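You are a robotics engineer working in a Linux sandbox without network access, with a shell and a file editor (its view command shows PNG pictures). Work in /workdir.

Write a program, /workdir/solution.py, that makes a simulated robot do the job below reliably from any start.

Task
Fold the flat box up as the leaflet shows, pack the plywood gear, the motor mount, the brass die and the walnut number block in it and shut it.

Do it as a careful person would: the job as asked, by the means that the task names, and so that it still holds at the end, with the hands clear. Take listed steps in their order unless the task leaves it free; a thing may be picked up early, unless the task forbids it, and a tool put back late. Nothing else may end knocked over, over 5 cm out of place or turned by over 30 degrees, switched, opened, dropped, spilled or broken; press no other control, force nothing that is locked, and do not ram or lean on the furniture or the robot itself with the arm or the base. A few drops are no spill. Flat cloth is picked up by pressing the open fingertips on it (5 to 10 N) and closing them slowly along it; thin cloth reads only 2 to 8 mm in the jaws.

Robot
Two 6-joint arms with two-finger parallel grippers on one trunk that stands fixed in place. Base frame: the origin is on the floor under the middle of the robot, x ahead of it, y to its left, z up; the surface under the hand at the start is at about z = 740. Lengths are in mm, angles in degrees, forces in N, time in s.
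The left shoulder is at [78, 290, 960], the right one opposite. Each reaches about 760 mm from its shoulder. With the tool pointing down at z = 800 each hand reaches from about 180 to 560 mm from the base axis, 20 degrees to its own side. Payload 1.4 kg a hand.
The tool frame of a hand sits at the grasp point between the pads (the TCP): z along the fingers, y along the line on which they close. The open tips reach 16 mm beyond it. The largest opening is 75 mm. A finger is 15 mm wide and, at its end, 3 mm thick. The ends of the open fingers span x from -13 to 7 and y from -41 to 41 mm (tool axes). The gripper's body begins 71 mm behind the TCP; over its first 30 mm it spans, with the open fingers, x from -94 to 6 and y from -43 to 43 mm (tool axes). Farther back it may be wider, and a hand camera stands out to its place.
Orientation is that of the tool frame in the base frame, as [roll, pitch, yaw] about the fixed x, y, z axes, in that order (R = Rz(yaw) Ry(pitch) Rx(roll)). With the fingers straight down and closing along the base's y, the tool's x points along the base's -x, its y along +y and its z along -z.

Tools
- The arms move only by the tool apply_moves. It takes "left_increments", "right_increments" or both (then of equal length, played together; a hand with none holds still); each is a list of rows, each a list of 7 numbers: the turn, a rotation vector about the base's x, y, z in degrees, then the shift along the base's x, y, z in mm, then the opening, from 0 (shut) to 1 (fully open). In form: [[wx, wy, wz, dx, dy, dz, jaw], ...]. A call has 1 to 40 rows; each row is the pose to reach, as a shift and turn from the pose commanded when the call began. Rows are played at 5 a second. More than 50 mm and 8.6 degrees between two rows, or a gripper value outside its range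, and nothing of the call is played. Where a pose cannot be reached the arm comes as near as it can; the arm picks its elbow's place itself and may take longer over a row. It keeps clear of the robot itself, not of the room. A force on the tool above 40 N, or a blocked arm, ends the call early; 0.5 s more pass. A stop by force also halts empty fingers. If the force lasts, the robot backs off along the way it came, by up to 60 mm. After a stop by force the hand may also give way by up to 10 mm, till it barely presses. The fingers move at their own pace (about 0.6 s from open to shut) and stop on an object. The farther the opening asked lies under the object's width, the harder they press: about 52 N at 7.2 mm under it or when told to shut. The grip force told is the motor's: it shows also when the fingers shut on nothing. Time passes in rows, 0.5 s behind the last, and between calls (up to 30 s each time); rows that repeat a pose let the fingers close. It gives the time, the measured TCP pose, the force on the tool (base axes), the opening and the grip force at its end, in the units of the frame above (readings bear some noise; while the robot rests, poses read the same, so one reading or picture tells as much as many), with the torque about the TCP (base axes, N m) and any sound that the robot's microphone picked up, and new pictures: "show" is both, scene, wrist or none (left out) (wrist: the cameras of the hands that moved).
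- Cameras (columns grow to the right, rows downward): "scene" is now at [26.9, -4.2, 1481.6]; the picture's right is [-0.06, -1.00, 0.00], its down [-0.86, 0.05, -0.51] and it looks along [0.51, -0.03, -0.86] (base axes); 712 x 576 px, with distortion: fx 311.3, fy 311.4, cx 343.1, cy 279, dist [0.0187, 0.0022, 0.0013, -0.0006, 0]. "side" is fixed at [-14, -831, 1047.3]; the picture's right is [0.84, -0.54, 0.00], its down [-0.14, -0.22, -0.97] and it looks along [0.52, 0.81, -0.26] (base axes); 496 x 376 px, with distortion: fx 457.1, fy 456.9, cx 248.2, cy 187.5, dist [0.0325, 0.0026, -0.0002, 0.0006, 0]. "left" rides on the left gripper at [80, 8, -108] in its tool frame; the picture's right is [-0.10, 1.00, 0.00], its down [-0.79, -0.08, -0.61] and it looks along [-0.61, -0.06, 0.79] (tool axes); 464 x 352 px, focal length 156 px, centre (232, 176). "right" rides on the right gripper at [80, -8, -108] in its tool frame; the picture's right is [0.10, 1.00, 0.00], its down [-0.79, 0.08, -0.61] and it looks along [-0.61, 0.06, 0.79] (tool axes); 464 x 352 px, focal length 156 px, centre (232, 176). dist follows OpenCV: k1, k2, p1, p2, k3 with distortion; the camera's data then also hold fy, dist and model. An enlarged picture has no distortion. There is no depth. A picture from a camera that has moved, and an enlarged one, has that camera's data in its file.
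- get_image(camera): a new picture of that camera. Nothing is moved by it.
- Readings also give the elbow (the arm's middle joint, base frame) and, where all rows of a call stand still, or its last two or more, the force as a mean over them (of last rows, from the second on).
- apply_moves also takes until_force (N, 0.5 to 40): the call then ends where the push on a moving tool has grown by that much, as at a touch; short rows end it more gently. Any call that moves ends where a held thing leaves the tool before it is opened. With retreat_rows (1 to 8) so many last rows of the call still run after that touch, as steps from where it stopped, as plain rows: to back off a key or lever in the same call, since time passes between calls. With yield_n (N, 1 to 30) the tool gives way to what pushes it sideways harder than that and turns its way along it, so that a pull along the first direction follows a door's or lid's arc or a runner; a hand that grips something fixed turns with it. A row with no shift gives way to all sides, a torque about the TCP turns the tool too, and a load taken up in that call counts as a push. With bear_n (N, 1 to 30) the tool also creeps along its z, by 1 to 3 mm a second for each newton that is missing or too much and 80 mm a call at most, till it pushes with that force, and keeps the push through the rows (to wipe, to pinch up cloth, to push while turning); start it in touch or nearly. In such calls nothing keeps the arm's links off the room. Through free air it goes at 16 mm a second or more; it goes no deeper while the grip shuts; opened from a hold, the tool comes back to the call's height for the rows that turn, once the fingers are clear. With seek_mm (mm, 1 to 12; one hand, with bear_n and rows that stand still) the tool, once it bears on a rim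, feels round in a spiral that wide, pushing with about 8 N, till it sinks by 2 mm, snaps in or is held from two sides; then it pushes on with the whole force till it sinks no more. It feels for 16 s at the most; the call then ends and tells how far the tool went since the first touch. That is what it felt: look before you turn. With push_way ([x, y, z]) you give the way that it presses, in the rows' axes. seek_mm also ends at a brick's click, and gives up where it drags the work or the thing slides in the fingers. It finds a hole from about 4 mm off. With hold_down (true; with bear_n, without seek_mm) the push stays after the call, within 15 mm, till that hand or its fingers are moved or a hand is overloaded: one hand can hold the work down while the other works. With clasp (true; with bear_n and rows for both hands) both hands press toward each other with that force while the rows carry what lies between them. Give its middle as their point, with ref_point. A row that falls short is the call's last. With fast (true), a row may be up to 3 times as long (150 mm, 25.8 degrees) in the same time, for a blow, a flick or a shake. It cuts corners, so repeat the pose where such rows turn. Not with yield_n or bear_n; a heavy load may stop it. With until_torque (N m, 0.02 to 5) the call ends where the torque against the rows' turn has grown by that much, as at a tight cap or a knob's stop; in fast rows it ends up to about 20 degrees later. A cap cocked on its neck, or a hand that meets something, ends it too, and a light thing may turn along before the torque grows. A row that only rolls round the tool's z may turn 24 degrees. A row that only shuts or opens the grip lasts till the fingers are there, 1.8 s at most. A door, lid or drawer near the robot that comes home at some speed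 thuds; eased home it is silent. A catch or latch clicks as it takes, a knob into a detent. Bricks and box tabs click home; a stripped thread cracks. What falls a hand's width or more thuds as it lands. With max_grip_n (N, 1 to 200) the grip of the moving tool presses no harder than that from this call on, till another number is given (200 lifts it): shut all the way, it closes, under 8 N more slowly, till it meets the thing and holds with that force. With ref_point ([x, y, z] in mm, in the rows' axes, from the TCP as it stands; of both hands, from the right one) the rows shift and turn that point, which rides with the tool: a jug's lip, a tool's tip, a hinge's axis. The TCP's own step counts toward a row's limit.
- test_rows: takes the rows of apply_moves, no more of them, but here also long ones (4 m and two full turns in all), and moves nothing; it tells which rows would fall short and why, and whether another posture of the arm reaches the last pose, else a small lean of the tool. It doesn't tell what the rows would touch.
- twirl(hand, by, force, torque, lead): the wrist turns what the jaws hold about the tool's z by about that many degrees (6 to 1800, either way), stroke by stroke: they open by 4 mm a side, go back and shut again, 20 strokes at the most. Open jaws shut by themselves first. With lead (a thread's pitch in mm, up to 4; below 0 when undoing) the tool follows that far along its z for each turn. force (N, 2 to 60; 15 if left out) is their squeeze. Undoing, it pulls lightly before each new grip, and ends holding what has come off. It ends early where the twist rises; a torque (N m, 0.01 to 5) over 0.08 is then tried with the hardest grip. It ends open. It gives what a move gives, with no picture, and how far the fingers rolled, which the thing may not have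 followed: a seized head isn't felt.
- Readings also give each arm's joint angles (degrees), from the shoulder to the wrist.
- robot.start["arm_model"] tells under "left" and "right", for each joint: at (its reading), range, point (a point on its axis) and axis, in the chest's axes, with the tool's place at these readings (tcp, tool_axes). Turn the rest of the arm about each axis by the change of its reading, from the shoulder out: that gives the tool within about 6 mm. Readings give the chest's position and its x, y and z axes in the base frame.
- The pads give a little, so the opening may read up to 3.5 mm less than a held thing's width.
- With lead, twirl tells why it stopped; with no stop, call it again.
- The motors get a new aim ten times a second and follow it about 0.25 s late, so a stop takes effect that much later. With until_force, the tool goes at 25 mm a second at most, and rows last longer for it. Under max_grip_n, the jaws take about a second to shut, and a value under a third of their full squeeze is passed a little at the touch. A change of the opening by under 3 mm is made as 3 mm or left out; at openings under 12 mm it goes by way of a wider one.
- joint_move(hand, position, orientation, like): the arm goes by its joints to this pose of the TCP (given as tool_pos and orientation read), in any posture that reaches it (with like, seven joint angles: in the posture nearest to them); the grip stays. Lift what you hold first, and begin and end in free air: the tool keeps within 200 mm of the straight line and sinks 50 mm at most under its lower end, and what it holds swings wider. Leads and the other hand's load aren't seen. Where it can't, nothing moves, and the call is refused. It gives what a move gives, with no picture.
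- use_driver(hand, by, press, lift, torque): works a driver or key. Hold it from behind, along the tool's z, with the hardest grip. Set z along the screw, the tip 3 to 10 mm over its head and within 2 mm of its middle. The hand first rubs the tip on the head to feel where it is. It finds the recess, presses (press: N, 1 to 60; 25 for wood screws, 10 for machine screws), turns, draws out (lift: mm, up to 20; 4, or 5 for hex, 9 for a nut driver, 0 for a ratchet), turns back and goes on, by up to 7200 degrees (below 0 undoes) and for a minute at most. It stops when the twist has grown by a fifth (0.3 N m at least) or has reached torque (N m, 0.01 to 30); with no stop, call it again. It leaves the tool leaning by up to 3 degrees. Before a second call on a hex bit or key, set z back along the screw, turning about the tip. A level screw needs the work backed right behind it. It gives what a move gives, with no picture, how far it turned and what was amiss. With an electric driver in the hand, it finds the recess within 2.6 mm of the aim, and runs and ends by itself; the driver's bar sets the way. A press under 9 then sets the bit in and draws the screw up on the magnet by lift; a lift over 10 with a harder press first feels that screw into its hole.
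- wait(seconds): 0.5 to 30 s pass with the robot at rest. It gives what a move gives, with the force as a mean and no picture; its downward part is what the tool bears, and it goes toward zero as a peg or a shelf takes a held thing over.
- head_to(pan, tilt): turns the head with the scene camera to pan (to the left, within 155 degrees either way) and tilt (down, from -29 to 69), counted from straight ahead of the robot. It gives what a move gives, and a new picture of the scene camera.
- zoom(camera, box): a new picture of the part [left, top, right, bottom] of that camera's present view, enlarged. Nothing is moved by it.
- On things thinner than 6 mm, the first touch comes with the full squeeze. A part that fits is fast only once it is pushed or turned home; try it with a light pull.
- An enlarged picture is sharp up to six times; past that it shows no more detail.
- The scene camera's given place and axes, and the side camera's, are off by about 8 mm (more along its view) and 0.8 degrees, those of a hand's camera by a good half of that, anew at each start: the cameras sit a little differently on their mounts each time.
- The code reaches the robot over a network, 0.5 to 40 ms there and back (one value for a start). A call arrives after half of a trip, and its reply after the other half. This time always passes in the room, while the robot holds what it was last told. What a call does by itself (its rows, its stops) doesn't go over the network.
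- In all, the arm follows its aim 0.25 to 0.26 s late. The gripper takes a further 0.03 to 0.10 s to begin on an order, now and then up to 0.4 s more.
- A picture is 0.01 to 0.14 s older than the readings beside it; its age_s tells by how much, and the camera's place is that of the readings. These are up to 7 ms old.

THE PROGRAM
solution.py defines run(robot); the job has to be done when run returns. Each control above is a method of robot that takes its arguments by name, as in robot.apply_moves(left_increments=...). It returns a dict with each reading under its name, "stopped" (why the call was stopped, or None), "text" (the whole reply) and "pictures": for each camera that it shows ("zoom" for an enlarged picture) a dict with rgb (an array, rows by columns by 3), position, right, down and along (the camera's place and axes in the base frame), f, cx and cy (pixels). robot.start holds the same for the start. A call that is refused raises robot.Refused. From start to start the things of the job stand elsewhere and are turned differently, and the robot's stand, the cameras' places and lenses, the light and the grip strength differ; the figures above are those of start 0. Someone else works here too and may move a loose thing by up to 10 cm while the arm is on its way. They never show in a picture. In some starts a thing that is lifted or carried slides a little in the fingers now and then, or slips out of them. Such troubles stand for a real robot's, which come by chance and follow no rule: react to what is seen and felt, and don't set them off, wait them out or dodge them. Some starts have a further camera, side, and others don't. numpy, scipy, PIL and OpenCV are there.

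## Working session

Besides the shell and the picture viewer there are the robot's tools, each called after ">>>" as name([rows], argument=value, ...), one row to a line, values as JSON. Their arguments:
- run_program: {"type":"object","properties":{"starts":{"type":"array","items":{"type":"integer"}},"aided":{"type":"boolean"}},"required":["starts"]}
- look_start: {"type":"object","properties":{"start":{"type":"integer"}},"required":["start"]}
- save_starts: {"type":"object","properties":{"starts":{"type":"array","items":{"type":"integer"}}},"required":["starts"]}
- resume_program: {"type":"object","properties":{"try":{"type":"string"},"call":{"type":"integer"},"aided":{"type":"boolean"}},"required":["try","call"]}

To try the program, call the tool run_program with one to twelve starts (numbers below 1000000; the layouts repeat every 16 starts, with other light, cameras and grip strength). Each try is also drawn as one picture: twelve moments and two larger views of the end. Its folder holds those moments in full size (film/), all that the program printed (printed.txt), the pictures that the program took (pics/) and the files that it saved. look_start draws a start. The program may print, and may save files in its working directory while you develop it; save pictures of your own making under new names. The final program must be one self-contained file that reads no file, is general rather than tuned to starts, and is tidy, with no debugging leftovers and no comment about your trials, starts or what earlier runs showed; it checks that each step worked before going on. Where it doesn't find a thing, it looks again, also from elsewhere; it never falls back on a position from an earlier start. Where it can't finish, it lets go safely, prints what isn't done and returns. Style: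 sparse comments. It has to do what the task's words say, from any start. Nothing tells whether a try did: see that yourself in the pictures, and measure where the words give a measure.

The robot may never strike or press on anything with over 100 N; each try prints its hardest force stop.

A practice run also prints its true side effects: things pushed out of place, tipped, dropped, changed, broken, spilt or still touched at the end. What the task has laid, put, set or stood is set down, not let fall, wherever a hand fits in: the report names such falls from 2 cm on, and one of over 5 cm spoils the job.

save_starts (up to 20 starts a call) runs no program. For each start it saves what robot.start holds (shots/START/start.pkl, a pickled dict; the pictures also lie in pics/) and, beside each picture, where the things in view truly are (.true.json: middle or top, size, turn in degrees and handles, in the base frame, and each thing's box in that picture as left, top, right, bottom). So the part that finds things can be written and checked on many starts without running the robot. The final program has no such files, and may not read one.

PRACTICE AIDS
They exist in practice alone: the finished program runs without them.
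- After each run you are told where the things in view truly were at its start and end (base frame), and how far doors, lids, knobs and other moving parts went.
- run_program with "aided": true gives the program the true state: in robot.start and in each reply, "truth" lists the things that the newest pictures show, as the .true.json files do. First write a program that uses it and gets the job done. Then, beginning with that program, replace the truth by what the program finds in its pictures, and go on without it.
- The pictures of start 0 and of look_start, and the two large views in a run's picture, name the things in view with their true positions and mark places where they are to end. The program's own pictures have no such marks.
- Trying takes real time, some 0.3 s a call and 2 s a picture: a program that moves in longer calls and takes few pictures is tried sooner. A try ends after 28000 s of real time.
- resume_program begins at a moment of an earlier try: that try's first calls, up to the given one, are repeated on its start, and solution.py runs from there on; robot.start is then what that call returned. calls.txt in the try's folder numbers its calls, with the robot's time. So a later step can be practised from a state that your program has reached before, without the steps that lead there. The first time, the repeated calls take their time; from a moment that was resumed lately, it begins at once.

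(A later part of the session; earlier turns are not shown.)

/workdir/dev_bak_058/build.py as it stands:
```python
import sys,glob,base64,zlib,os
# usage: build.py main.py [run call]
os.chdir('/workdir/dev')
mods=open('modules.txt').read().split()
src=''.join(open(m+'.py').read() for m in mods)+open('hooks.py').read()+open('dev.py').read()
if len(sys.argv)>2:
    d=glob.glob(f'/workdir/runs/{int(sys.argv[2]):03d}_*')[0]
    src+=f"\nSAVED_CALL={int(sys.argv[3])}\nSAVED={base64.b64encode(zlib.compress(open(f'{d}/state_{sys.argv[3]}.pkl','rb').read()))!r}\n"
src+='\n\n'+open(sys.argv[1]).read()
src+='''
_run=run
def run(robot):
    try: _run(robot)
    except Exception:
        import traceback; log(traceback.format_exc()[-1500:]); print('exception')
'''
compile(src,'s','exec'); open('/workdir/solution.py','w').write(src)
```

```bash
cd /workdir/dev; wc -l $(sed 's/$/.py/' <<< "$(tr ' ' '\n' < modules.txt | grep -v '^$')") main.py; cat main.py; cat build.py; cat r_all.py
```

```text
   102 kin.py
   134 shape.py
    96 model.py
   207 vision.py
   127 survey.py
   124 belief.py
   199 motion.py
   280 plan.py
   259 watch.py
   267 strokes.py
   253 fold.py
   331 pack.py
    13 main.py
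  2392 total


def run(robot):
    worker = Packer(robot)
    stages = [(worker.survey, 'the box is not folded'), (worker.fold_up, 'the box is not folded'),
              (worker.pack, 'the parts are not all packed'), (worker.close, 'the box is not shut')]
    for stage, undone in stages:
        try:
            worker.persist(stage)
        except Trouble as trouble:
            print('Not done: %s, because %s.' % (undone, trouble))
            break
    worker.leave()
import sys,glob,base64,zlib,os
# usage: build.py main.py [run call] ; build.py final
os.chdir('/workdir/dev')
src=''.join(open(m+'.py').read() for m in open('modules.txt').read().split())
if sys.argv[1]=='final':
    src+=open('main.py').read()
else:
    src+=open('hooks.py').read()+open('dev.py').read()
    src+='\nSAVES=[]\n'
    for run,call in zip(sys.argv[2::2],sys.argv[3::2]):
        d=glob.glob(f'/workdir/runs/{run}*')[0]
        src+=f"SAVES.append(({int(call)},{base64.b64encode(zlib.compress(open(f'{d}/state_{call}.pkl','rb').read()))!r}))\n"
    src+='\n\n'+open(sys.argv[1]).read()
    src+='''
_run=run
def run(robot):
    try: _run(robot)
    except Exception:
        log(traceback.format_exc()[-1200:]); print('exception')
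'''
compile(src,'s','exec'); open('/workdir/solution.py','w').write(src)
def run(robot):
    staged(Logged(Spy(robot)))
```

```bash
cd /workdir/dev; cat motion.py
```

```text
class Trouble(Exception):
    pass


class Mishap(Trouble):
    """A step went wrong, but can be tried again."""


class Shortfall(Mishap):
    pass


def blend(A, B, t):
    return pose(rot(rotvec(B[:3, :3] @ A[:3, :3].T) * t) @ A[:3, :3], A[:3, 3] * (1 - t) + B[:3, 3] * t)


def strides(A, B, mm, degrees):
    return max(np.linalg.norm(B[:3, 3] - A[:3, 3]) / mm, np.linalg.norm(rotvec(B[:3, :3] @ A[:3, :3].T)) / degrees)


def line(A, B, mm, degrees, least=1):
    n = int(np.ceil(max(strides(A, B, mm, degrees), least, 1)))
    return [blend(A, B, (i + 1) / n) for i in range(n)]


def measured_pose(reading, side):
    return pose(Rotation.from_euler('xyz', reading[side + '_orientation'], degrees=True).as_matrix(), reading[side + '_tool_pos'])


class Arm:
    """Keeps the commanded pose and learns how far each joint trails it through friction."""
    most_lean, in_step = 7.5, True

    def __init__(self, side, belief, reading):
        self.side, self.belief = side, belief
        self.read(reading)
        self.restart()
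        self.command = measured_pose(reading, side)
        self.weights = np.array([np.diag([2.0, 60.0, 4.0])] * 6)
        self.sums = np.array([W @ (band, slope, 0) for W, band, slope in
                              zip(self.weights, (0.3, 1.3, 1.1, 1.1, 0.8, 0.7), (0, 0.12, 0.2, 0, 0, 0))])

    def read(self, reading):
        self.q = np.delete(np.array(reading[self.side + '_joint angles'], float), 2)
        self.width = reading[self.side + '_gripper_width']

    def restart(self):
        self.aim, self.way, self.jaw = self.q.copy(), np.zeros(6), min(self.width / 75, 1)
        self.push, self.load = np.zeros(3), np.zeros(6)

    def lag(self):
        return self.q - ik(self.side, self.command)[0]

    def features(self, q, way):
        return np.c_[-way, -way * joint_loads(self.side, q), np.ones(6)]

    def expected_lag(self, q, way):
        return (self.features(q, way) * np.linalg.solve(self.weights, self.sums[..., None])[..., 0]).sum(1)

    def learn(self, moved):
        self.in_step &= np.abs((self.lag() - self.expected_lag(self.q, self.way)) * moved).max() < 2.5
        for j, (f, lag) in enumerate(zip(self.features(self.q, self.way), self.lag())):
            if moved[j] and self.in_step:
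                self.weights[j] += 4 * np.outer(f, f)
                self.sums[j] += 4 * f * lag

    def tool(self):
        return true_tool(self.side, self.belief[self.side], self.q, self.lag())

    def aimed(self):
        return true_tool(self.side, self.belief[self.side], self.aim, -self.way)

    def joints(self, T, way=np.zeros(6)):
        q = ik(self.side, T)[0]
        for _ in range(3):
            q = ik(self.side, T @ inv(true_tool(self.side, self.belief[self.side], q, -way)) @ fk(self.side, q))[0]
        return q

    def insist(self, goal, limit, upward=True):
        """Leans harder toward a pose, up to this force. Gives how far the fingertips are from it."""
        give = compliance(self.side, self.aim)[:, :3]
        error = apply(goal, TIP) - apply(self.tool(), TIP)
        if error[2] > 0 and not upward:
            self.load[2] = error[2] = 0
        distance = np.linalg.norm(error) + 1e-6
        softness = 1000 * (give.T * STIFFNESS) @ np.radians(give) + 0.7 * np.eye(3)
        self.load[:3] += np.linalg.solve(softness, error) * max(1 - 1.5 / distance, 0)
        self.load /= max(1, np.linalg.norm(self.load) / limit, np.abs(give @ self.load[:3]).max() / self.most_lean)
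        return distance

    def commands(self, path, pushes):
        """For each true pose, what to command so that the tips get there despite friction, and push as asked."""
        commands, self.run = [], np.zeros(6)
        for T, push in zip(path, pushes):
            change = self.joints(T, self.way) - self.aim
            way = np.where(np.abs(change) > 0.08, np.sign(change), self.way)
            self.run = np.where(way == self.way, self.run, 0) + np.abs(change)
            self.way, self.aim, self.push = way, self.joints(T, way), push
            lean = compliance(self.side, self.aim) @ (self.load + np.r_[push, 0, 0, 0])
            q = self.aim - self.expected_lag(self.aim, way) + lean / max(1, np.abs(lean).max() / self.most_lean)
            q = np.clip(q, Q_LOW + 1.5, Q_HIGH - 1.5)
            q[2] = max(q[2], FORE_BEND + 3)
            commands.append(fk(self.side, q))
        return commands


class Rig:
    """The robot, with poses given and told as they truly are."""
    carried, clicks = None, 0

    def __init__(self, robot):
        self.robot = robot
        self.gains = {name: colour_gains(name, robot.start['pictures'][name]) for name in ('scene', 'left', 'right')}
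        self.belief = Belief()
        self.arms = {side: Arm(side, self.belief, robot.start) for side in SIGN}
        self.reply = robot.start

    def view(self, name, picture):
        view = View(picture, self.gains[name])
        view.name = name
        if name in SIGN:
            view.q, view.lag = self.arms[name].q, self.arms[name].lag()
        view.T = self.belief.camera(view, self.belief[name])
        return view

    def picture(self, name):
        return self.view(name, self.robot.get_image(camera=name)['pictures'][name])

    def zoomed(self, name, box):
        return self.view(name, self.robot.zoom(camera=name, box=[int(b) for b in box])['pictures']['zoom'])

    def play(self, paths, jaws=None, pushes=None, free=False, **options):
        """Runs true tool poses, five a second. A jaw is one opening or one for each pose."""
        count = max(len(path) for path in paths.values())
        padded = lambda items: list(items) + [items[-1]] * (count - len(items))
        steps = {}
        for side, path in paths.items():
            arm = self.arms[side]
            openings = padded(np.atleast_1d((jaws or {}).get(side, arm.jaw)))
            forces = padded(np.atleast_2d((pushes or {}).get(side, np.zeros(3))))
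            steps[side] = list(zip(arm.commands(padded(path), forces), openings))
        for _ in range(12):
            steps = self.send(self.short_rows(steps), options)
            if not steps:
                break
        if free:
            for side in paths:
                self.arms[side].learn(self.arms[side].run > 2.5)

    def settle(self, side):
        """Makes the pose that a hand has got to its commanded one."""
        arm = self.arms[side]
        arm.command = measured_pose(self.reply, side)
        with suppress(self.robot.Refused):
            self.reply = self.robot.joint_move(hand=side, position=self.reply[side + '_tool_pos'], orientation=self.reply[side + '_orientation'])
            arm.in_step = True
        arm.read(self.reply)
        arm.restart()

    def short_rows(self, steps):
        rows = {side: [(self.arms[side].command, None)] for side in steps}
        for step in zip(*steps.values()):
            last = [items[-1][0] for items in rows.values()]
            n = max(1, int(np.ceil(max(strides(A, B, 48, 8.3) for A, (B, _) in zip(last, step)))))
            for items, A, (B, jaw) in zip(rows.values(), last, step):
                items += [(blend(A, B, (k + 1) / n), jaw) for k in range(n)]
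        return {side: items[1:] for side, items in rows.items()}

    def send(self, rows, options):
        """Plays as many rows as fit in a call and gives those that are left. Card that yields between the jaws
        is reported as lost; that only interrupts a move, unless a part is being carried."""
        arguments, done = {}, 40
        for side, items in rows.items():
            arm = self.arms[side]
            R, p = arm.command[:3, :3], arm.command[:3, 3]
            arguments[side + '_increments'] = [np.r_[rotvec(T[:3, :3] @ R.T), T[:3, 3] - p, np.clip(jaw, 0, 1)].tolist() for T, jaw in items[:done]]
            arm.command, arm.jaw = items[:done][-1]
        self.reply = self.robot.apply_moves(**arguments, **options)
        for arm in self.arms.values():
            arm.read(self.reply)
        stop = self.reply['stopped']
        self.clicks += len(re.findall('click', self.reply['text']))
        if not stop and 'out of reach' in self.reply['text']:
            for side in rows:
                self.settle(side)
            raise Shortfall('a pose is out of reach')
        if not stop:
            return {side: items[done:] for side, items in rows.items() if items[done:]}
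        wanted = {side: rows.get(side) or [(arm.command, arm.jaw)] for side, arm in self.arms.items()}
        for side, arm in self.arms.items():
            arm.command, arm.in_step = measured_pose(self.reply, side), False
        if self.carried or 'left the tool' not in stop:
            for arm in self.arms.values():
                arm.restart()
            raise Mishap(stop)
        done, count = int(re.search(r'\d+', stop + '1').group()) - 1, max(map(len, wanted.values()))
        return {side: (items + items[-1:] * count)[min(done, count - 1):count] for side, items in wanted.items()}
```

```bash
cd /workdir/dev; cat plan.py watch.py
```

```text
PANEL_BOUNDS = {name: (outline(name, -CARD / 2).min(0), outline(name, CARD / 2).max(0)) for name in PANELS}
PARKS = [vec(a, b, c, d, 90, 0) for a in (-5, -25, -45, -70) for b, c, d in ((5, 95, 65), (-20, 90, 70))]


def table_slack(balls, part=np.s_[:]):
    """Clearance beyond what is needed, in mm, as in the two below."""
    height = balls[..., 2] - RADII[part] - TABLE_Z
    return np.where(IS_TIP[part], 8 * (height + 2.5), np.where(IS_FINGER[part], 4 * height, height - 10)).min(-1)


def box_slack(balls, panels, touched=(), part=np.s_[:], keen=4):
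    slack = 99
    for name, T in panels.items():
        gap = block_gap(seen_from(T, balls), *PANEL_BOUNDS[name]) - RADII[part]
        near = 99 if name in touched else keen * (gap - 0.5)
        slack = np.minimum(slack, np.where(IS_FINGER[part], near, gap - 5).min(-1))
    return slack


def card_gap(points, panels):
    return np.min([block_gap(apply(inv(T), points), *PANEL_BOUNDS[name]) for name, T in panels.items()], 0)


def shapes_of(angles, changes):
    """Each panel's poses in the box's frame, for a list of changes to the angles."""
    series = {name: np.array([change.get(name, angles.get(name, 0)) for change in changes]) for name in CREASES}
    return panel_poses(np.tile(np.eye(4), (len(changes), 1, 1)), series)


class Stroke:
    """Ways of doing one thing with one hand, in the box's frame: tool poses [way, step], and for
    each step the opening, the downward push and the box's shape. Ways that foul the box are dropped."""

    def __init__(self, T, opening, shapes, press=0.0, touched=(), cost=0.0):
        self.opening, self.press = (np.broadcast_to(a, T.shape[1]).astype(float) for a in (opening, press))
        self.shapes = shapes
        balls = hand_balls(T, self.opening)
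        slack = np.minimum(table_slack(balls + FLOOR_Z * UP, HAND), box_slack(balls, shapes, touched, HAND)).min(1)
        keep = slack > 0
        self.T, self.slack, self.cost = T[keep], slack[keep], np.broadcast_to(cost, len(T))[keep]


class Way:
    """One of a stroke's ways, by one hand."""

    def __init__(self, stroke, side, index, score, q, balls):
        self.side, self.score, self.q, self.balls = side, score, q, balls
        self.T, self.opening, self.pushes = stroke.T[index], stroke.opening, -np.outer(stroke.press, UP)


class Room:
    """What stands round the box, as blocks (pose, low corner, high corner)."""
    margin = 10

    def __init__(self):
        self.blocks, self.table = {}, None
        self.doubt, self.chance = 0, np.random.default_rng(5)

    @contextmanager
    def without(self, names):
        blocks = {name: self.blocks.pop(name) for name in names if name in self.blocks}
        yield
        self.blocks.update(blocks)

    def inset(self, points):
        """How far inside the table's edge these points lie."""
        return -block_gap(apply(inv(self.table[0]), points), *self.table[1:])

    def slack(self, balls, touched=()):
        slack = np.minimum(body_gap(balls) - 14, table_slack(balls))
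        for name, (T, low, high) in self.blocks.items():
            gap = block_gap(seen_from(T, balls), low, high) - RADII
            near = 99 if name in touched else 2 * (gap - 3)
            slack = np.minimum(slack, np.where(IS_FINGER, near, gap - self.margin).min(-1))
        return slack

    def gap(self, points, but=()):
        """How far these points are from the trunk and from what stands round the box."""
        gaps = [block_gap(apply(inv(T), points), low, high) for name, (T, low, high) in self.blocks.items() if name not in but]
        return np.min(gaps + [block_gap(points, *TRUNK)], 0)

    def ways(self, stroke, box, sides=tuple(SIGN), tried=30, touched=()):
        """A stroke's possible ways with the box at this pose, the best first; with doubt, less surely so."""
        found = []
        for side in sides:
            q = many_ik(side, box @ stroke.T)
            room = 2 * (joint_room(q).min(1) - 5)
            room[np.abs(np.diff(q, axis=1)).max((1, 2), initial=0) > 100] = -1
            slack = np.minimum(room, stroke.slack)
            bonus = 0.1 * np.minimum(room, 40) - stroke.cost - np.maximum(80 - q[..., 2].min(1), 0) / 8
            bonus += self.chance.uniform(-1.5, 1.5, len(q)) * self.doubt
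            order = np.argsort(-np.minimum(slack, 12) - bonus)
            order = order[slack[order] > 0]
            if len(order) > tried:
                order = order[np.r_[np.arange(tried // 3), np.linspace(tried // 3, len(order) - 1, tried - tried // 3).astype(int)]]
            balls = arm_balls(side, q[order], stroke.opening)
            slack = np.minimum(slack[order], self.slack(balls, touched).min(1))
            order, balls, slack = order[slack > 0], balls[slack > 0], slack[slack > 0]
            slack = np.minimum(slack, box_slack(seen_from(box, balls[..., ~HAND, :]), stroke.shapes, (), ~HAND).min(1))
            if stroke.press.any():
                driven = q[order] + deflection(side, q[order], -np.outer(stroke.press, UP))
                slack = np.minimum(slack, body_gap(arm_balls(side, driven, stroke.opening)).min(1) - 12)
                slack = np.minimum(slack, 2 * (joint_room(driven).min(1) - 3))
                slack = np.minimum(slack, self.inset(balls[:, stroke.press > 0][:, :, IS_TIP]).max(2).min(1) - 4)
            found += [Way(stroke, side, i, min(s, 12) + bonus[i], q[i], b) for i, s, b in zip(order, slack, balls) if s > 0]
        return sorted(found, key=lambda way: -way.score)

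    def pair(self, ways, hold, box):
        """The best of these ways together with a way of holding by the other hand, and their score."""
        holds, best = self.ways(hold, box, sorted({OTHER[way.side] for way in ways}), 60), None
        for way in ways:
            others = [h for h in holds if h.side != way.side]
            if not others or best and way.score + others[0].score < best[0]:
                continue
            raised, pressed = np.array([h.balls[[0, -1], None] for h in others]).swapaxes(0, 1)
            gaps = np.minimum(arms_gap(pressed, way.balls[::2]).min(1) - 24, arms_gap(raised, way.balls[[-3, -1]]).min(1) - 18)
            for other, gap in zip(others, gaps):
                score = way.score + other.score + min(gap - 25, 0) / 2
                if gap > 0 and (not best or score > best[0]):
                    best = score, way, other
        return best

    def route(self, side, start, goal, opening, other, boxes, loaded, berth):
        """Joint angles to pass through on a free way from start to goal, or None."""
        def slack(q):
            balls = arm_balls(side, q, opening)
            spare = np.minimum(self.slack(balls), box_slack(balls, boxes, keen=0.7)) - 9
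            spare = np.minimum(spare, np.minimum(arms_gap(balls, other), body_gap(balls)) - 18 - berth)
            spare = np.minimum(spare, 2 * (balls[..., IS_TIP, 2].min(-1) - TABLE_Z - 25))
            if loaded:
                load = balls[..., IS_TIP, :].mean(-2) + 10 * UP
                spare = np.minimum(spare, np.minimum(self.gap(load), card_gap(load, boxes)) - 42)
            return np.minimum(spare, 4 * (joint_room(q) - 3))

        ends = np.minimum(slack(np.array([start, goal])) - 3, 0)

        def free(a, b):
            q = np.linspace(a, b, int(np.abs(b - a).max() / 2) + 2)
            floors = [least + 2 * np.maximum(np.abs(q - end).max(1) - 9, 0) for end, least in zip((start, goal), ends)]
            return (slack(q) >= np.minimum(np.minimum(*floors), 0)).all()

        if free(start, goal):
            return [goal]
        rng = np.random.default_rng(0)
        raised = [many_ik(side, lifted(fk(side, q), (0, 0, z))) for q in (start, goal) for z in (40, 90)]
        around = [end + rng.normal(0, 1, (25, 6)) * (12, 12, 15, 20, 15, 20) for end in (start, goal, (start + goal) / 2)]
        stops = np.concatenate([raised, PARKS, *around])
        stops = stops[slack(stops) > 4]
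        length = lambda a, b: np.abs((a - b) * (1.3, 1.3, 1, 0.7, 0.6, 0.4)).max()
        stops = sorted(stops, key=lambda q: length(start, q) + length(q, goal))[:40]
        firsts, lasts = [], []
        for q in stops:
            first, last = free(start, q), free(q, goal)
            if first and last:
                return [q, goal]
            firsts += [q] * int(first)
            lasts += [q] * int(last)
        for a, b in sorted(((a, b) for a in firsts for b in lasts), key=lambda ab: length(start, ab[0]) + length(*ab) + length(ab[1], goal))[:80]:
            if free(a, b):
                return [a, b, goal]


def leanings(most, count, seed=0):
    """Orientations with the fingers within so many degrees of straight down, and their tilts."""
    rng = np.random.default_rng(seed)
    tilt, toward, yaw = most * rng.random(count) ** 0.7, rng.uniform(0, 360, count), rng.uniform(0, 360, count)
    return turns(2, toward) @ turns(1, tilt) @ turns(2, yaw - toward) @ DOWN, tilt


def hover(T, height=78):
    return lifted(T, np.maximum(height - T[..., 2, 3] - 16 * T[..., 2, 2], 30)[..., None] * UP)


class Mover(Rig):
    """Brings the hands to where they work, round whatever is in the way."""

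    def __init__(self, robot):
        super().__init__(robot)
        self.room = Room()

    def balls(self, side):
        arm = self.arms[side]
        return arm_balls(side, many_ik(side, arm.aimed()), 75 * arm.jaw)

    def try_go(self, side, goal, opening):
        """Goes to these joint angles by a free way; by a wider one if the robot balks at it."""
        arm = self.arms[side]
        if not arm.in_step and not self.carried:
            self.settle(side)
        for berth in (0, 25):
            start = many_ik(side, arm.aimed())
            widest = max(opening, 75 * arm.jaw, arm.width)
            stops = self.room.route(side, start, goal, widest, self.balls(OTHER[side]), self.belief.panels(), self.carried, berth)
            if stops is None:
                return False
            path = []
            for a, b in zip([start] + stops, stops):
                n = int(np.abs((b - a) * (1.2, 1.2, 1, 0.8, 0.8, 0.7)).max() / 5.5) + 1
                path += [fk(side, q) for q in np.linspace(a, b, n + 1)[1:]]
            with suppress(Shortfall):
                self.play({side: path + path[-1:]}, {side: opening / 75}, free=True)
                return True
        return False

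    def park(self, side, clear_of=None, parks=PARKS):
        for q in parks:
            balls = arm_balls(side, q, 75)
            spare = min(self.room.slack(balls), box_slack(balls, self.belief.panels()))
            if spare > 15 and (clear_of is None or arms_gap(balls, clear_of).min() > 35):
                if self.try_go(side, q, 75 * self.arms[side].jaw):
                    return True
        return False

    def make_room(self, way):
        if arms_gap(self.balls(OTHER[way.side]), way.balls).min() < 30:
            if not self.park(OTHER[way.side], way.balls) and not (self.park(way.side) and self.park(OTHER[way.side], way.balls)):
                raise Mishap('the arms are in each other\'s way')

    def go(self, way, step=0, opening=None, alone=True):
        """Brings a hand to a pose of its way; if it works alone, the other arm may have to give way."""
        move = lambda: self.try_go(way.side, way.q[step], way.opening[step] if opening is None else opening)
        if not (move() or alone and self.park(OTHER[way.side], way.balls) and move() or self.park(way.side) and move()):
            raise Mishap('there is no free way for the %s hand' % way.side)

    def follow(self, side, T, opening=None, pushes=None, mm=14.0, **options):
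        """Passes through these poses from where the hand is, in short rows."""
        arm = self.arms[side]
        T = np.reshape(T, (-1, 4, 4))
        opening = np.broadcast_to(75 * arm.jaw if opening is None else opening, len(T))
        pushes = np.broadcast_to(np.zeros(3) if pushes is None else pushes, (len(T), 3))
        path, jaws, forces, last = [], [], [], (arm.aimed(), 75 * arm.jaw, arm.push)
        for step in zip(T, opening, pushes):
            part = line(last[0], step[0], mm, 7, (step[1] - last[1]) / 9 * last[2].any())
            path += part
            jaws += list(np.linspace(last[1], step[1], len(part) + 1)[1:] / 75)
            forces += list(np.linspace(last[2], step[2], len(part) + 1)[1:])
            last = step
        self.play({side: path}, {side: jaws}, {side: forces}, **options)

    def force(self, side, goal, opening, limit, lag, tries=4, upward=True):
        """Goes to a pose against a load, leaning harder while the hand falls behind. Gives by how much it still does."""
        for _ in range(tries):
            self.follow(side, goal, opening, mm=10)
            behind = self.arms[side].insist(goal, limit, upward)
            if behind < lag:
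                break
        return behind

    def withdraw(self):
        """Lets go and lifts whichever hand is down at the work. A part that is still held is set down first."""
        for side, arm in self.arms.items():
            arm.load, arm.most_lean = np.zeros(6), Arm.most_lean
            for _ in range(3):
                try:
                    self.let_go(side)
                    break
                except Mishap:
                    continue
        self.carried = None

    def let_go(self, side):
        arm = self.arms[side]
        if self.carried and self.carried[0] == side and arm.width > 20:
            back, self.carried = self.carried[1], None
            high = max(arm.tool()[2, 3], back[2, 3] + 75 * (strides(arm.tool(), back, 15, 30) > 1))
            self.follow(side, [lifted(T, (high - T[2, 3]) * UP) for T in (arm.tool(), back)] + [back], 0)
        T = arm.tool()
        if apply(T, TIP)[2] < TABLE_Z + 75:
            self.play({side: [T] * 3}, {side: min(arm.width + 14, 75) / 75 * (arm.width > 1)}, max_grip_n=200)
            self.follow(side, [lifted(T, -12 * T[:3, 2]), hover(lifted(T, -16 * T[:3, 2]), FLOOR_Z + 95)])

    def leave(self):
        self.withdraw()
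        for side in SIGN:
            try:
                self.park(side)
            except Mishap:
                self.withdraw()


SIDES, WINGS = ('side+', 'side-'), ('wing+', 'wing-')
FRONT_EARS, BACK_EARS = ('front_ear+', 'front_ear-'), ('back_ear+', 'back_ear-')
ROLL = 'front', 'top', 'inner'
GROUPS = [(name,) for name in SIDES] + [('back', 'lid'), ROLL] + [(name,) for name in FRONT_EARS + BACK_EARS + WINGS + ('flap',)]


def rolled(front, fold):
    return {'front': front, 'top': 0.42 * fold, 'inner': 0.58 * fold}


def trial_angles(belief, group):
    """Angles to try for creases that are found together, and what speaks against each beforehand."""
    def round_about(names, least, step, most):
        middle, spread = sum(belief[name] for name in names), max(np.hypot(belief.spread(names[0]), belief.spread(names[-1])) / 1.4, 2)
        reach = max(3.5 * spread, least)
        values = middle + step * np.arange(-(reach // step), reach // step + 1)
        values = values[(values > min(middle, 0) - 7) & (values < max(most, middle + 1))]
        return values, np.minimum(((values - middle) / spread) ** 2 / 2, 4 if spread > 4 else 7)

    if len(group) == 1:
        values, against = round_about(group, 130, 1.5, 125)
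        return {group[0]: values}, against
    first, against_first = round_about(group[:1], 12, 2.5 if group == ROLL else 1.5, 97)
    second, against_second = round_about(group[1:], 12, 4 if group == ROLL else 2, 186 if group == ROLL else 97)
    first, second = (a.ravel() for a in np.meshgrid(first, second, indexing='ij'))
    return rolled(first, second) if group == ROLL else dict(zip(group, (first, second))), np.add.outer(against_first, against_second).ravel()


def view_stroke(angles, targets, seed, crease=None):
    """Poses from which a hand's camera sees points of the box's frame, and if asked, how a crease stands."""
    R, rng = leanings(55, 700, seed)[0], np.random.default_rng(seed)
    distance = rng.uniform(190, 430, (len(R), 1))
    eyes = targets[rng.integers(len(targets), size=len(R))] - R @ ry(-14)[:, 2] * distance
    T = poses_of(R, eyes - R @ CAMERA_IN_TOOL['left'][:3, 3])
    cost = (distance[:, 0] - 190) / 50
    if crease:
        poses, names = panel_poses(np.eye(4), angles), [crease, 'inner'] if crease in ROLL else [crease]
        points, along = rim_points(poses, names)
        moved = rim_points(panel_poses(np.eye(4), {**angles, crease: angles[crease] + 1}), names)[0] - points
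        rays = points - eyes[:, None]
        shown = nearest_card(poses, eyes, points + 0 * rays) > 0.97
        gain = (shown * np.abs((np.cross(rays, along) * moved).sum(-1)) / (rays * rays).sum(-1)).sum(1)
        cost = 16 * (1 - gain / (gain.max() + 1e-9))
    stroke = Stroke(T[:, None], 0, shapes_of(angles, [{}]), cost=cost)
    keep = (card_gap(stroke.T[:, 0, :3, 3], panel_poses(np.eye(4), angles)) > 50) & (stroke.T[:, 0, 2, 3] > 90)
    stroke.T, stroke.slack, stroke.cost = stroke.T[keep], stroke.slack[keep], stroke.cost[keep]
    return stroke


class Watcher(Mover):
    """Keeps track of the box, the parts and the room."""
    in_sight = True

    def __init__(self, robot):
        super().__init__(robot)
        self.views, self.glances, self.wanted, self.last_seen = [], 0, tuple(PARTS), {}
        self.wide, *self.first_views = (self.view(name, robot.start['pictures'][name]) for name in ('scene', 'left', 'right'))

    def part_pose(self, name):
        return self.room.blocks[name][0]

    def set_part(self, name, T):
        T = pose(self.belief.box()[:3, :3], T[:3, 3]) if name in ROUND else T
        self.room.blocks[name] = T, PARTS[name] * (-0.5, -0.5, 0), PARTS[name] * (0.5, 0.5, 1)
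        self.last_seen[name] = T[:3, 3]

    def close_up(self, points):
        """The scene camera's picture, enlarged round these points."""
        px = self.wide.project(points)
        middle = np.clip((px.min(0) + px.max(0)) / 2, 0, self.wide.size)
        half = np.array(self.wide.size) * np.clip((np.ptp(px, axis=0) / self.wide.size).max() * 0.58, 1 / 12, 0.5)
        middle = np.clip(middle, half, self.wide.size - half)
        return self.zoomed('scene', np.r_[middle - half, middle + half])

    def fit(self, view, reaches=(10, 6, 4, 3)):
        """Updates the belief with a picture, unless the two can't be brought to agree."""
        belief = self.belief
        before = belief.x.copy(), belief.P.copy()
        belief.observe(view, belief.sure(), reaches)
        said = rim_evidence(view, belief.panels(), belief.sure())
        if (said == -1).sum() < 12 + 0.45 * (said > 0.3).sum():
            return True
        belief.x, belief.P = before
        view.T = belief.camera(view, belief[view.name])
        return False

    def locate(self):
        """Finds the box anywhere on the table."""
        belief = self.belief
        before = belief.x.copy(), belief.P.copy()
        self.wide.T = belief.camera(self.wide, belief['scene'])
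        place, match = find_box(self.wide, belief.angles(), belief['box'][:2])
        belief.put_box(place, 15, 4)
        if match > 0.4 and self.fit(self.wide):
            self.views = []
            return True
        belief.x, belief.P = before
        return False

    def look(self, *cameras):
        """Updates the belief with new pictures, and gives whether the box was found in them."""
        found = True
        for name in cameras:
            view = self.close_up(rim_points(self.belief.panels(), PANELS)[0][0]) if name == 'scene' else self.picture(name)
            self.belief.loosen(0.5, 0.1)
            if not self.fit(view, (14, 8, 4, 3)):
                self.wide = self.picture('scene')
                self.locate()
                view.T = self.belief.camera(view, self.belief[name])
                found &= self.fit(view)
            self.views = self.views[-4:] + [view]
        for group in GROUPS:
            self.gauge(group)
        return found

    def gauge(self, group):
        """Tries angles for these creases on the pictures taken since the box was last touched."""
        belief = self.belief
        vague = [name for name in belief.vague() if name not in group]
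        if hangs_from(group[0], vague):
            return
        names = [name for name in PANELS if hangs_from(name, group) and not hangs_from(name, vague)]
        trials, against = trial_angles(belief, group)
        poses = panel_poses(belief.box(), {**belief.angles(), **trials})
        score = sum(rim_evidence(view, poses, names).sum(1) for view in self.views) - against
        best, points = score.argmax(), rim_points(poses, names)[0]
        others = np.linalg.norm(points - points[best], axis=-1).max(1) > 7
        clear = score[best] - score[others].max() > 5
        bar = 0.8 * score[best] if np.linalg.norm(points[best] - points[against.argmin()], axis=-1).max() < 30 else 0
        if set(group) & set(belief.vague()) or clear and others[against.argmin()] and score[against < 1.2].max() < bar:
            for name in group:
                if clear:
                    belief.expect(name, trials[name][best], 2.5)
                belief.guess[name] = trials[name][best]
            if clear:
                for view in self.views:
                    belief.observe(view, names, (3, 3))

    def disturb(self, changes={}, shift=3):
        """The box has been touched; changes gives the expected angle and spread of the creases worked on."""
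        belief, self.views = self.belief, []
        belief.loosen(shift, shift / 3)
        for name in CREASES:
            if name in changes:
                belief.expect(name, *changes[name])
            elif abs(belief[name]) > 4 or PANELS[name][0] in changes:
                belief.expect(name, belief[name], max(belief.spread(name), 2))

    def glance(self, targets, crease=None, sides=tuple(SIGN), used=()):
        """Brings a hand's camera to where it sees these points, by a short move or, to calibrate, in a posture unlike those used."""
        self.glances += 1
        ways = self.room.ways(view_stroke(self.belief.angles(), np.reshape(targets, (-1, 3)), self.glances, crease), self.belief.box(), sides, 60)

        def merit(way):
            move = np.abs((way.q[0] - self.arms[way.side].q) * (1.2, 1.2, 1, 0.8, 0.8, 0.7)).max()
            novelty = min([np.linalg.norm((way.q[0] - q) * (2, 1, 1, 1, 1.3, 0.6)) for q in used], default=0)
            return way.score - move / 14 + min(novelty, 100) / 4 - 4 * (arms_gap(self.balls(OTHER[way.side]), way.balls).min() < 30)

        for way in sorted(ways, key=merit, reverse=True)[:8]:
            if arms_gap(self.balls(OTHER[way.side]), way.balls).min() >= 30 or self.park(OTHER[way.side], way.balls):
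                if self.try_go(way.side, way.q[0], 0):
                    return way.side

    def measure(self, side):
        """Looks until it is known how every crease stands, or takes the best guess."""
        belief = self.belief
        self.in_sight = self.look(side, 'scene')
        if not self.in_sight:
            for side in SIGN:
                self.park(side, parks=PARKS[::-1])
            self.in_sight = self.look('scene')
        for turn in range(9):
            vague = [group for group in GROUPS if set(group) & set(belief.vague())]
            if not vague:
                return
            crease = 'inner' if vague[0] == ROLL else vague[0][-1]
            angles = {**belief.angles(), **{name: belief.guess.get(name, belief[name]) for name in vague[0]}}
            side = self.glance(rim_points(panel_poses(np.eye(4), angles), [crease])[0][0].mean(0), crease)
            if side:
                self.look(side)
            if turn % 3 == 2 and set(vague[0]) & set(belief.vague()):
                self.settle_for(vague[0])
        self.settle_for(belief.vague())

    def settle_for(self, names):
        for name in names:
            self.belief.expect(name, self.belief.guess.get(name, self.belief[name]), 3.9)

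    def calibrate(self, side, count):
        """Pictures of the box from many postures tell how the arm and its camera truly stand."""
        spots = np.array([(u, v, 0) for u in (-200, -100, 0, 80, 150) for v in (-70, 0, 70)])
        spots, used = spots[apply(self.belief.box(), spots)[:, 0] > 230], []
        for _ in range(count):
            if self.glance(spots, sides=[side], used=used):
                used.append(self.arms[side].q)
                first = self.belief.P[self.belief.parts[side], self.belief.parts[side]].diagonal()[3] > 3
                self.fit(self.picture(side), (24, 14, 8, 4, 3) if first else (16, 8, 4, 3))

    def map_room(self, views):
        for view in views:
            view.T = self.belief.camera(view, self.belief['scene'])
        self.room.table, self.room.blocks = find_table(views)
        leaflet, shown = find_leaflet(views, self.room.table)
        if shown > 0.1:
            self.room.blocks['leaflet'] = leaflet
        for view in views[::-1]:
            self.map_things(view)

    def map_things(self, view):
        """Notes the loose things that have gone from their places and those that have come into view."""
        blocks = self.room.blocks
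        for name, block in list(blocks.items()):
            if block[2][2] < 40 and name != 'leaflet' and is_gone(view, block):
                del blocks[name]
        for name in self.wanted:
            if name not in blocks:
                self.spot(name, view, (450, 0), 750, 0.75)
        known = [apply(T, outline(name)) for name, T in self.belief.panels().items()]
        for block in find_things(view, self.room.table, known + [top_of(blocks[name]) for name in ['leaflet', *PARTS] if name in blocks]):
            near = [name for name in blocks if name.startswith('thing') and block_gap(apply(inv(blocks[name][0]), block[0][:3, 3]), *blocks[name][1:]) < 10]
            if not near or block[2][:2].prod() > blocks[near[0]][2][:2].prod():
                blocks[near[0] if near else 'thing %d' % (self.glances + len(blocks) * 1000)] = block

    def check_things(self):
        self.wide = self.picture('scene')
        self.map_things(self.wide)

    def spot(self, name, view, near, span, least=0.7):
        """Looks for a part in a picture, on the table or on the card."""
        T, match = find_part(view, name, near, span)
        if match < least or self.room.inset(T[:3, 3]) < 0:
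            return False
        if card_gap(T[:3, 3], self.belief.panels()) < 3:
            T = find_part(view, name, T[:3, 3], 8, TABLE_Z + CARD)[0]
        self.set_part(name, T)
        return True

    def survey(self):
        """Finds everything and calibrates the arms, with looks past each arm in turn."""
        self.belief.put_box((350, 0, 0), 30, 5)
        if not self.locate():
            raise Trouble('the flat box is not to be seen')
        views = [self.wide]
        self.map_room(views)
        while self.first_views:
            self.fit(self.first_views.pop(), (24, 14, 8, 4, 3))
        for side in ('left', 'right'):
            self.park(side, parks=PARKS[::-1])
        for side in (None, 'right', 'left'):
            if side:
                self.park(OTHER[side], parks=PARKS[::-1])
                self.calibrate(side, 9)
            self.wide = self.picture('scene')
            self.fit(self.wide)
            self.look('scene')
            views.append(self.wide)
            self.map_room(views)
```

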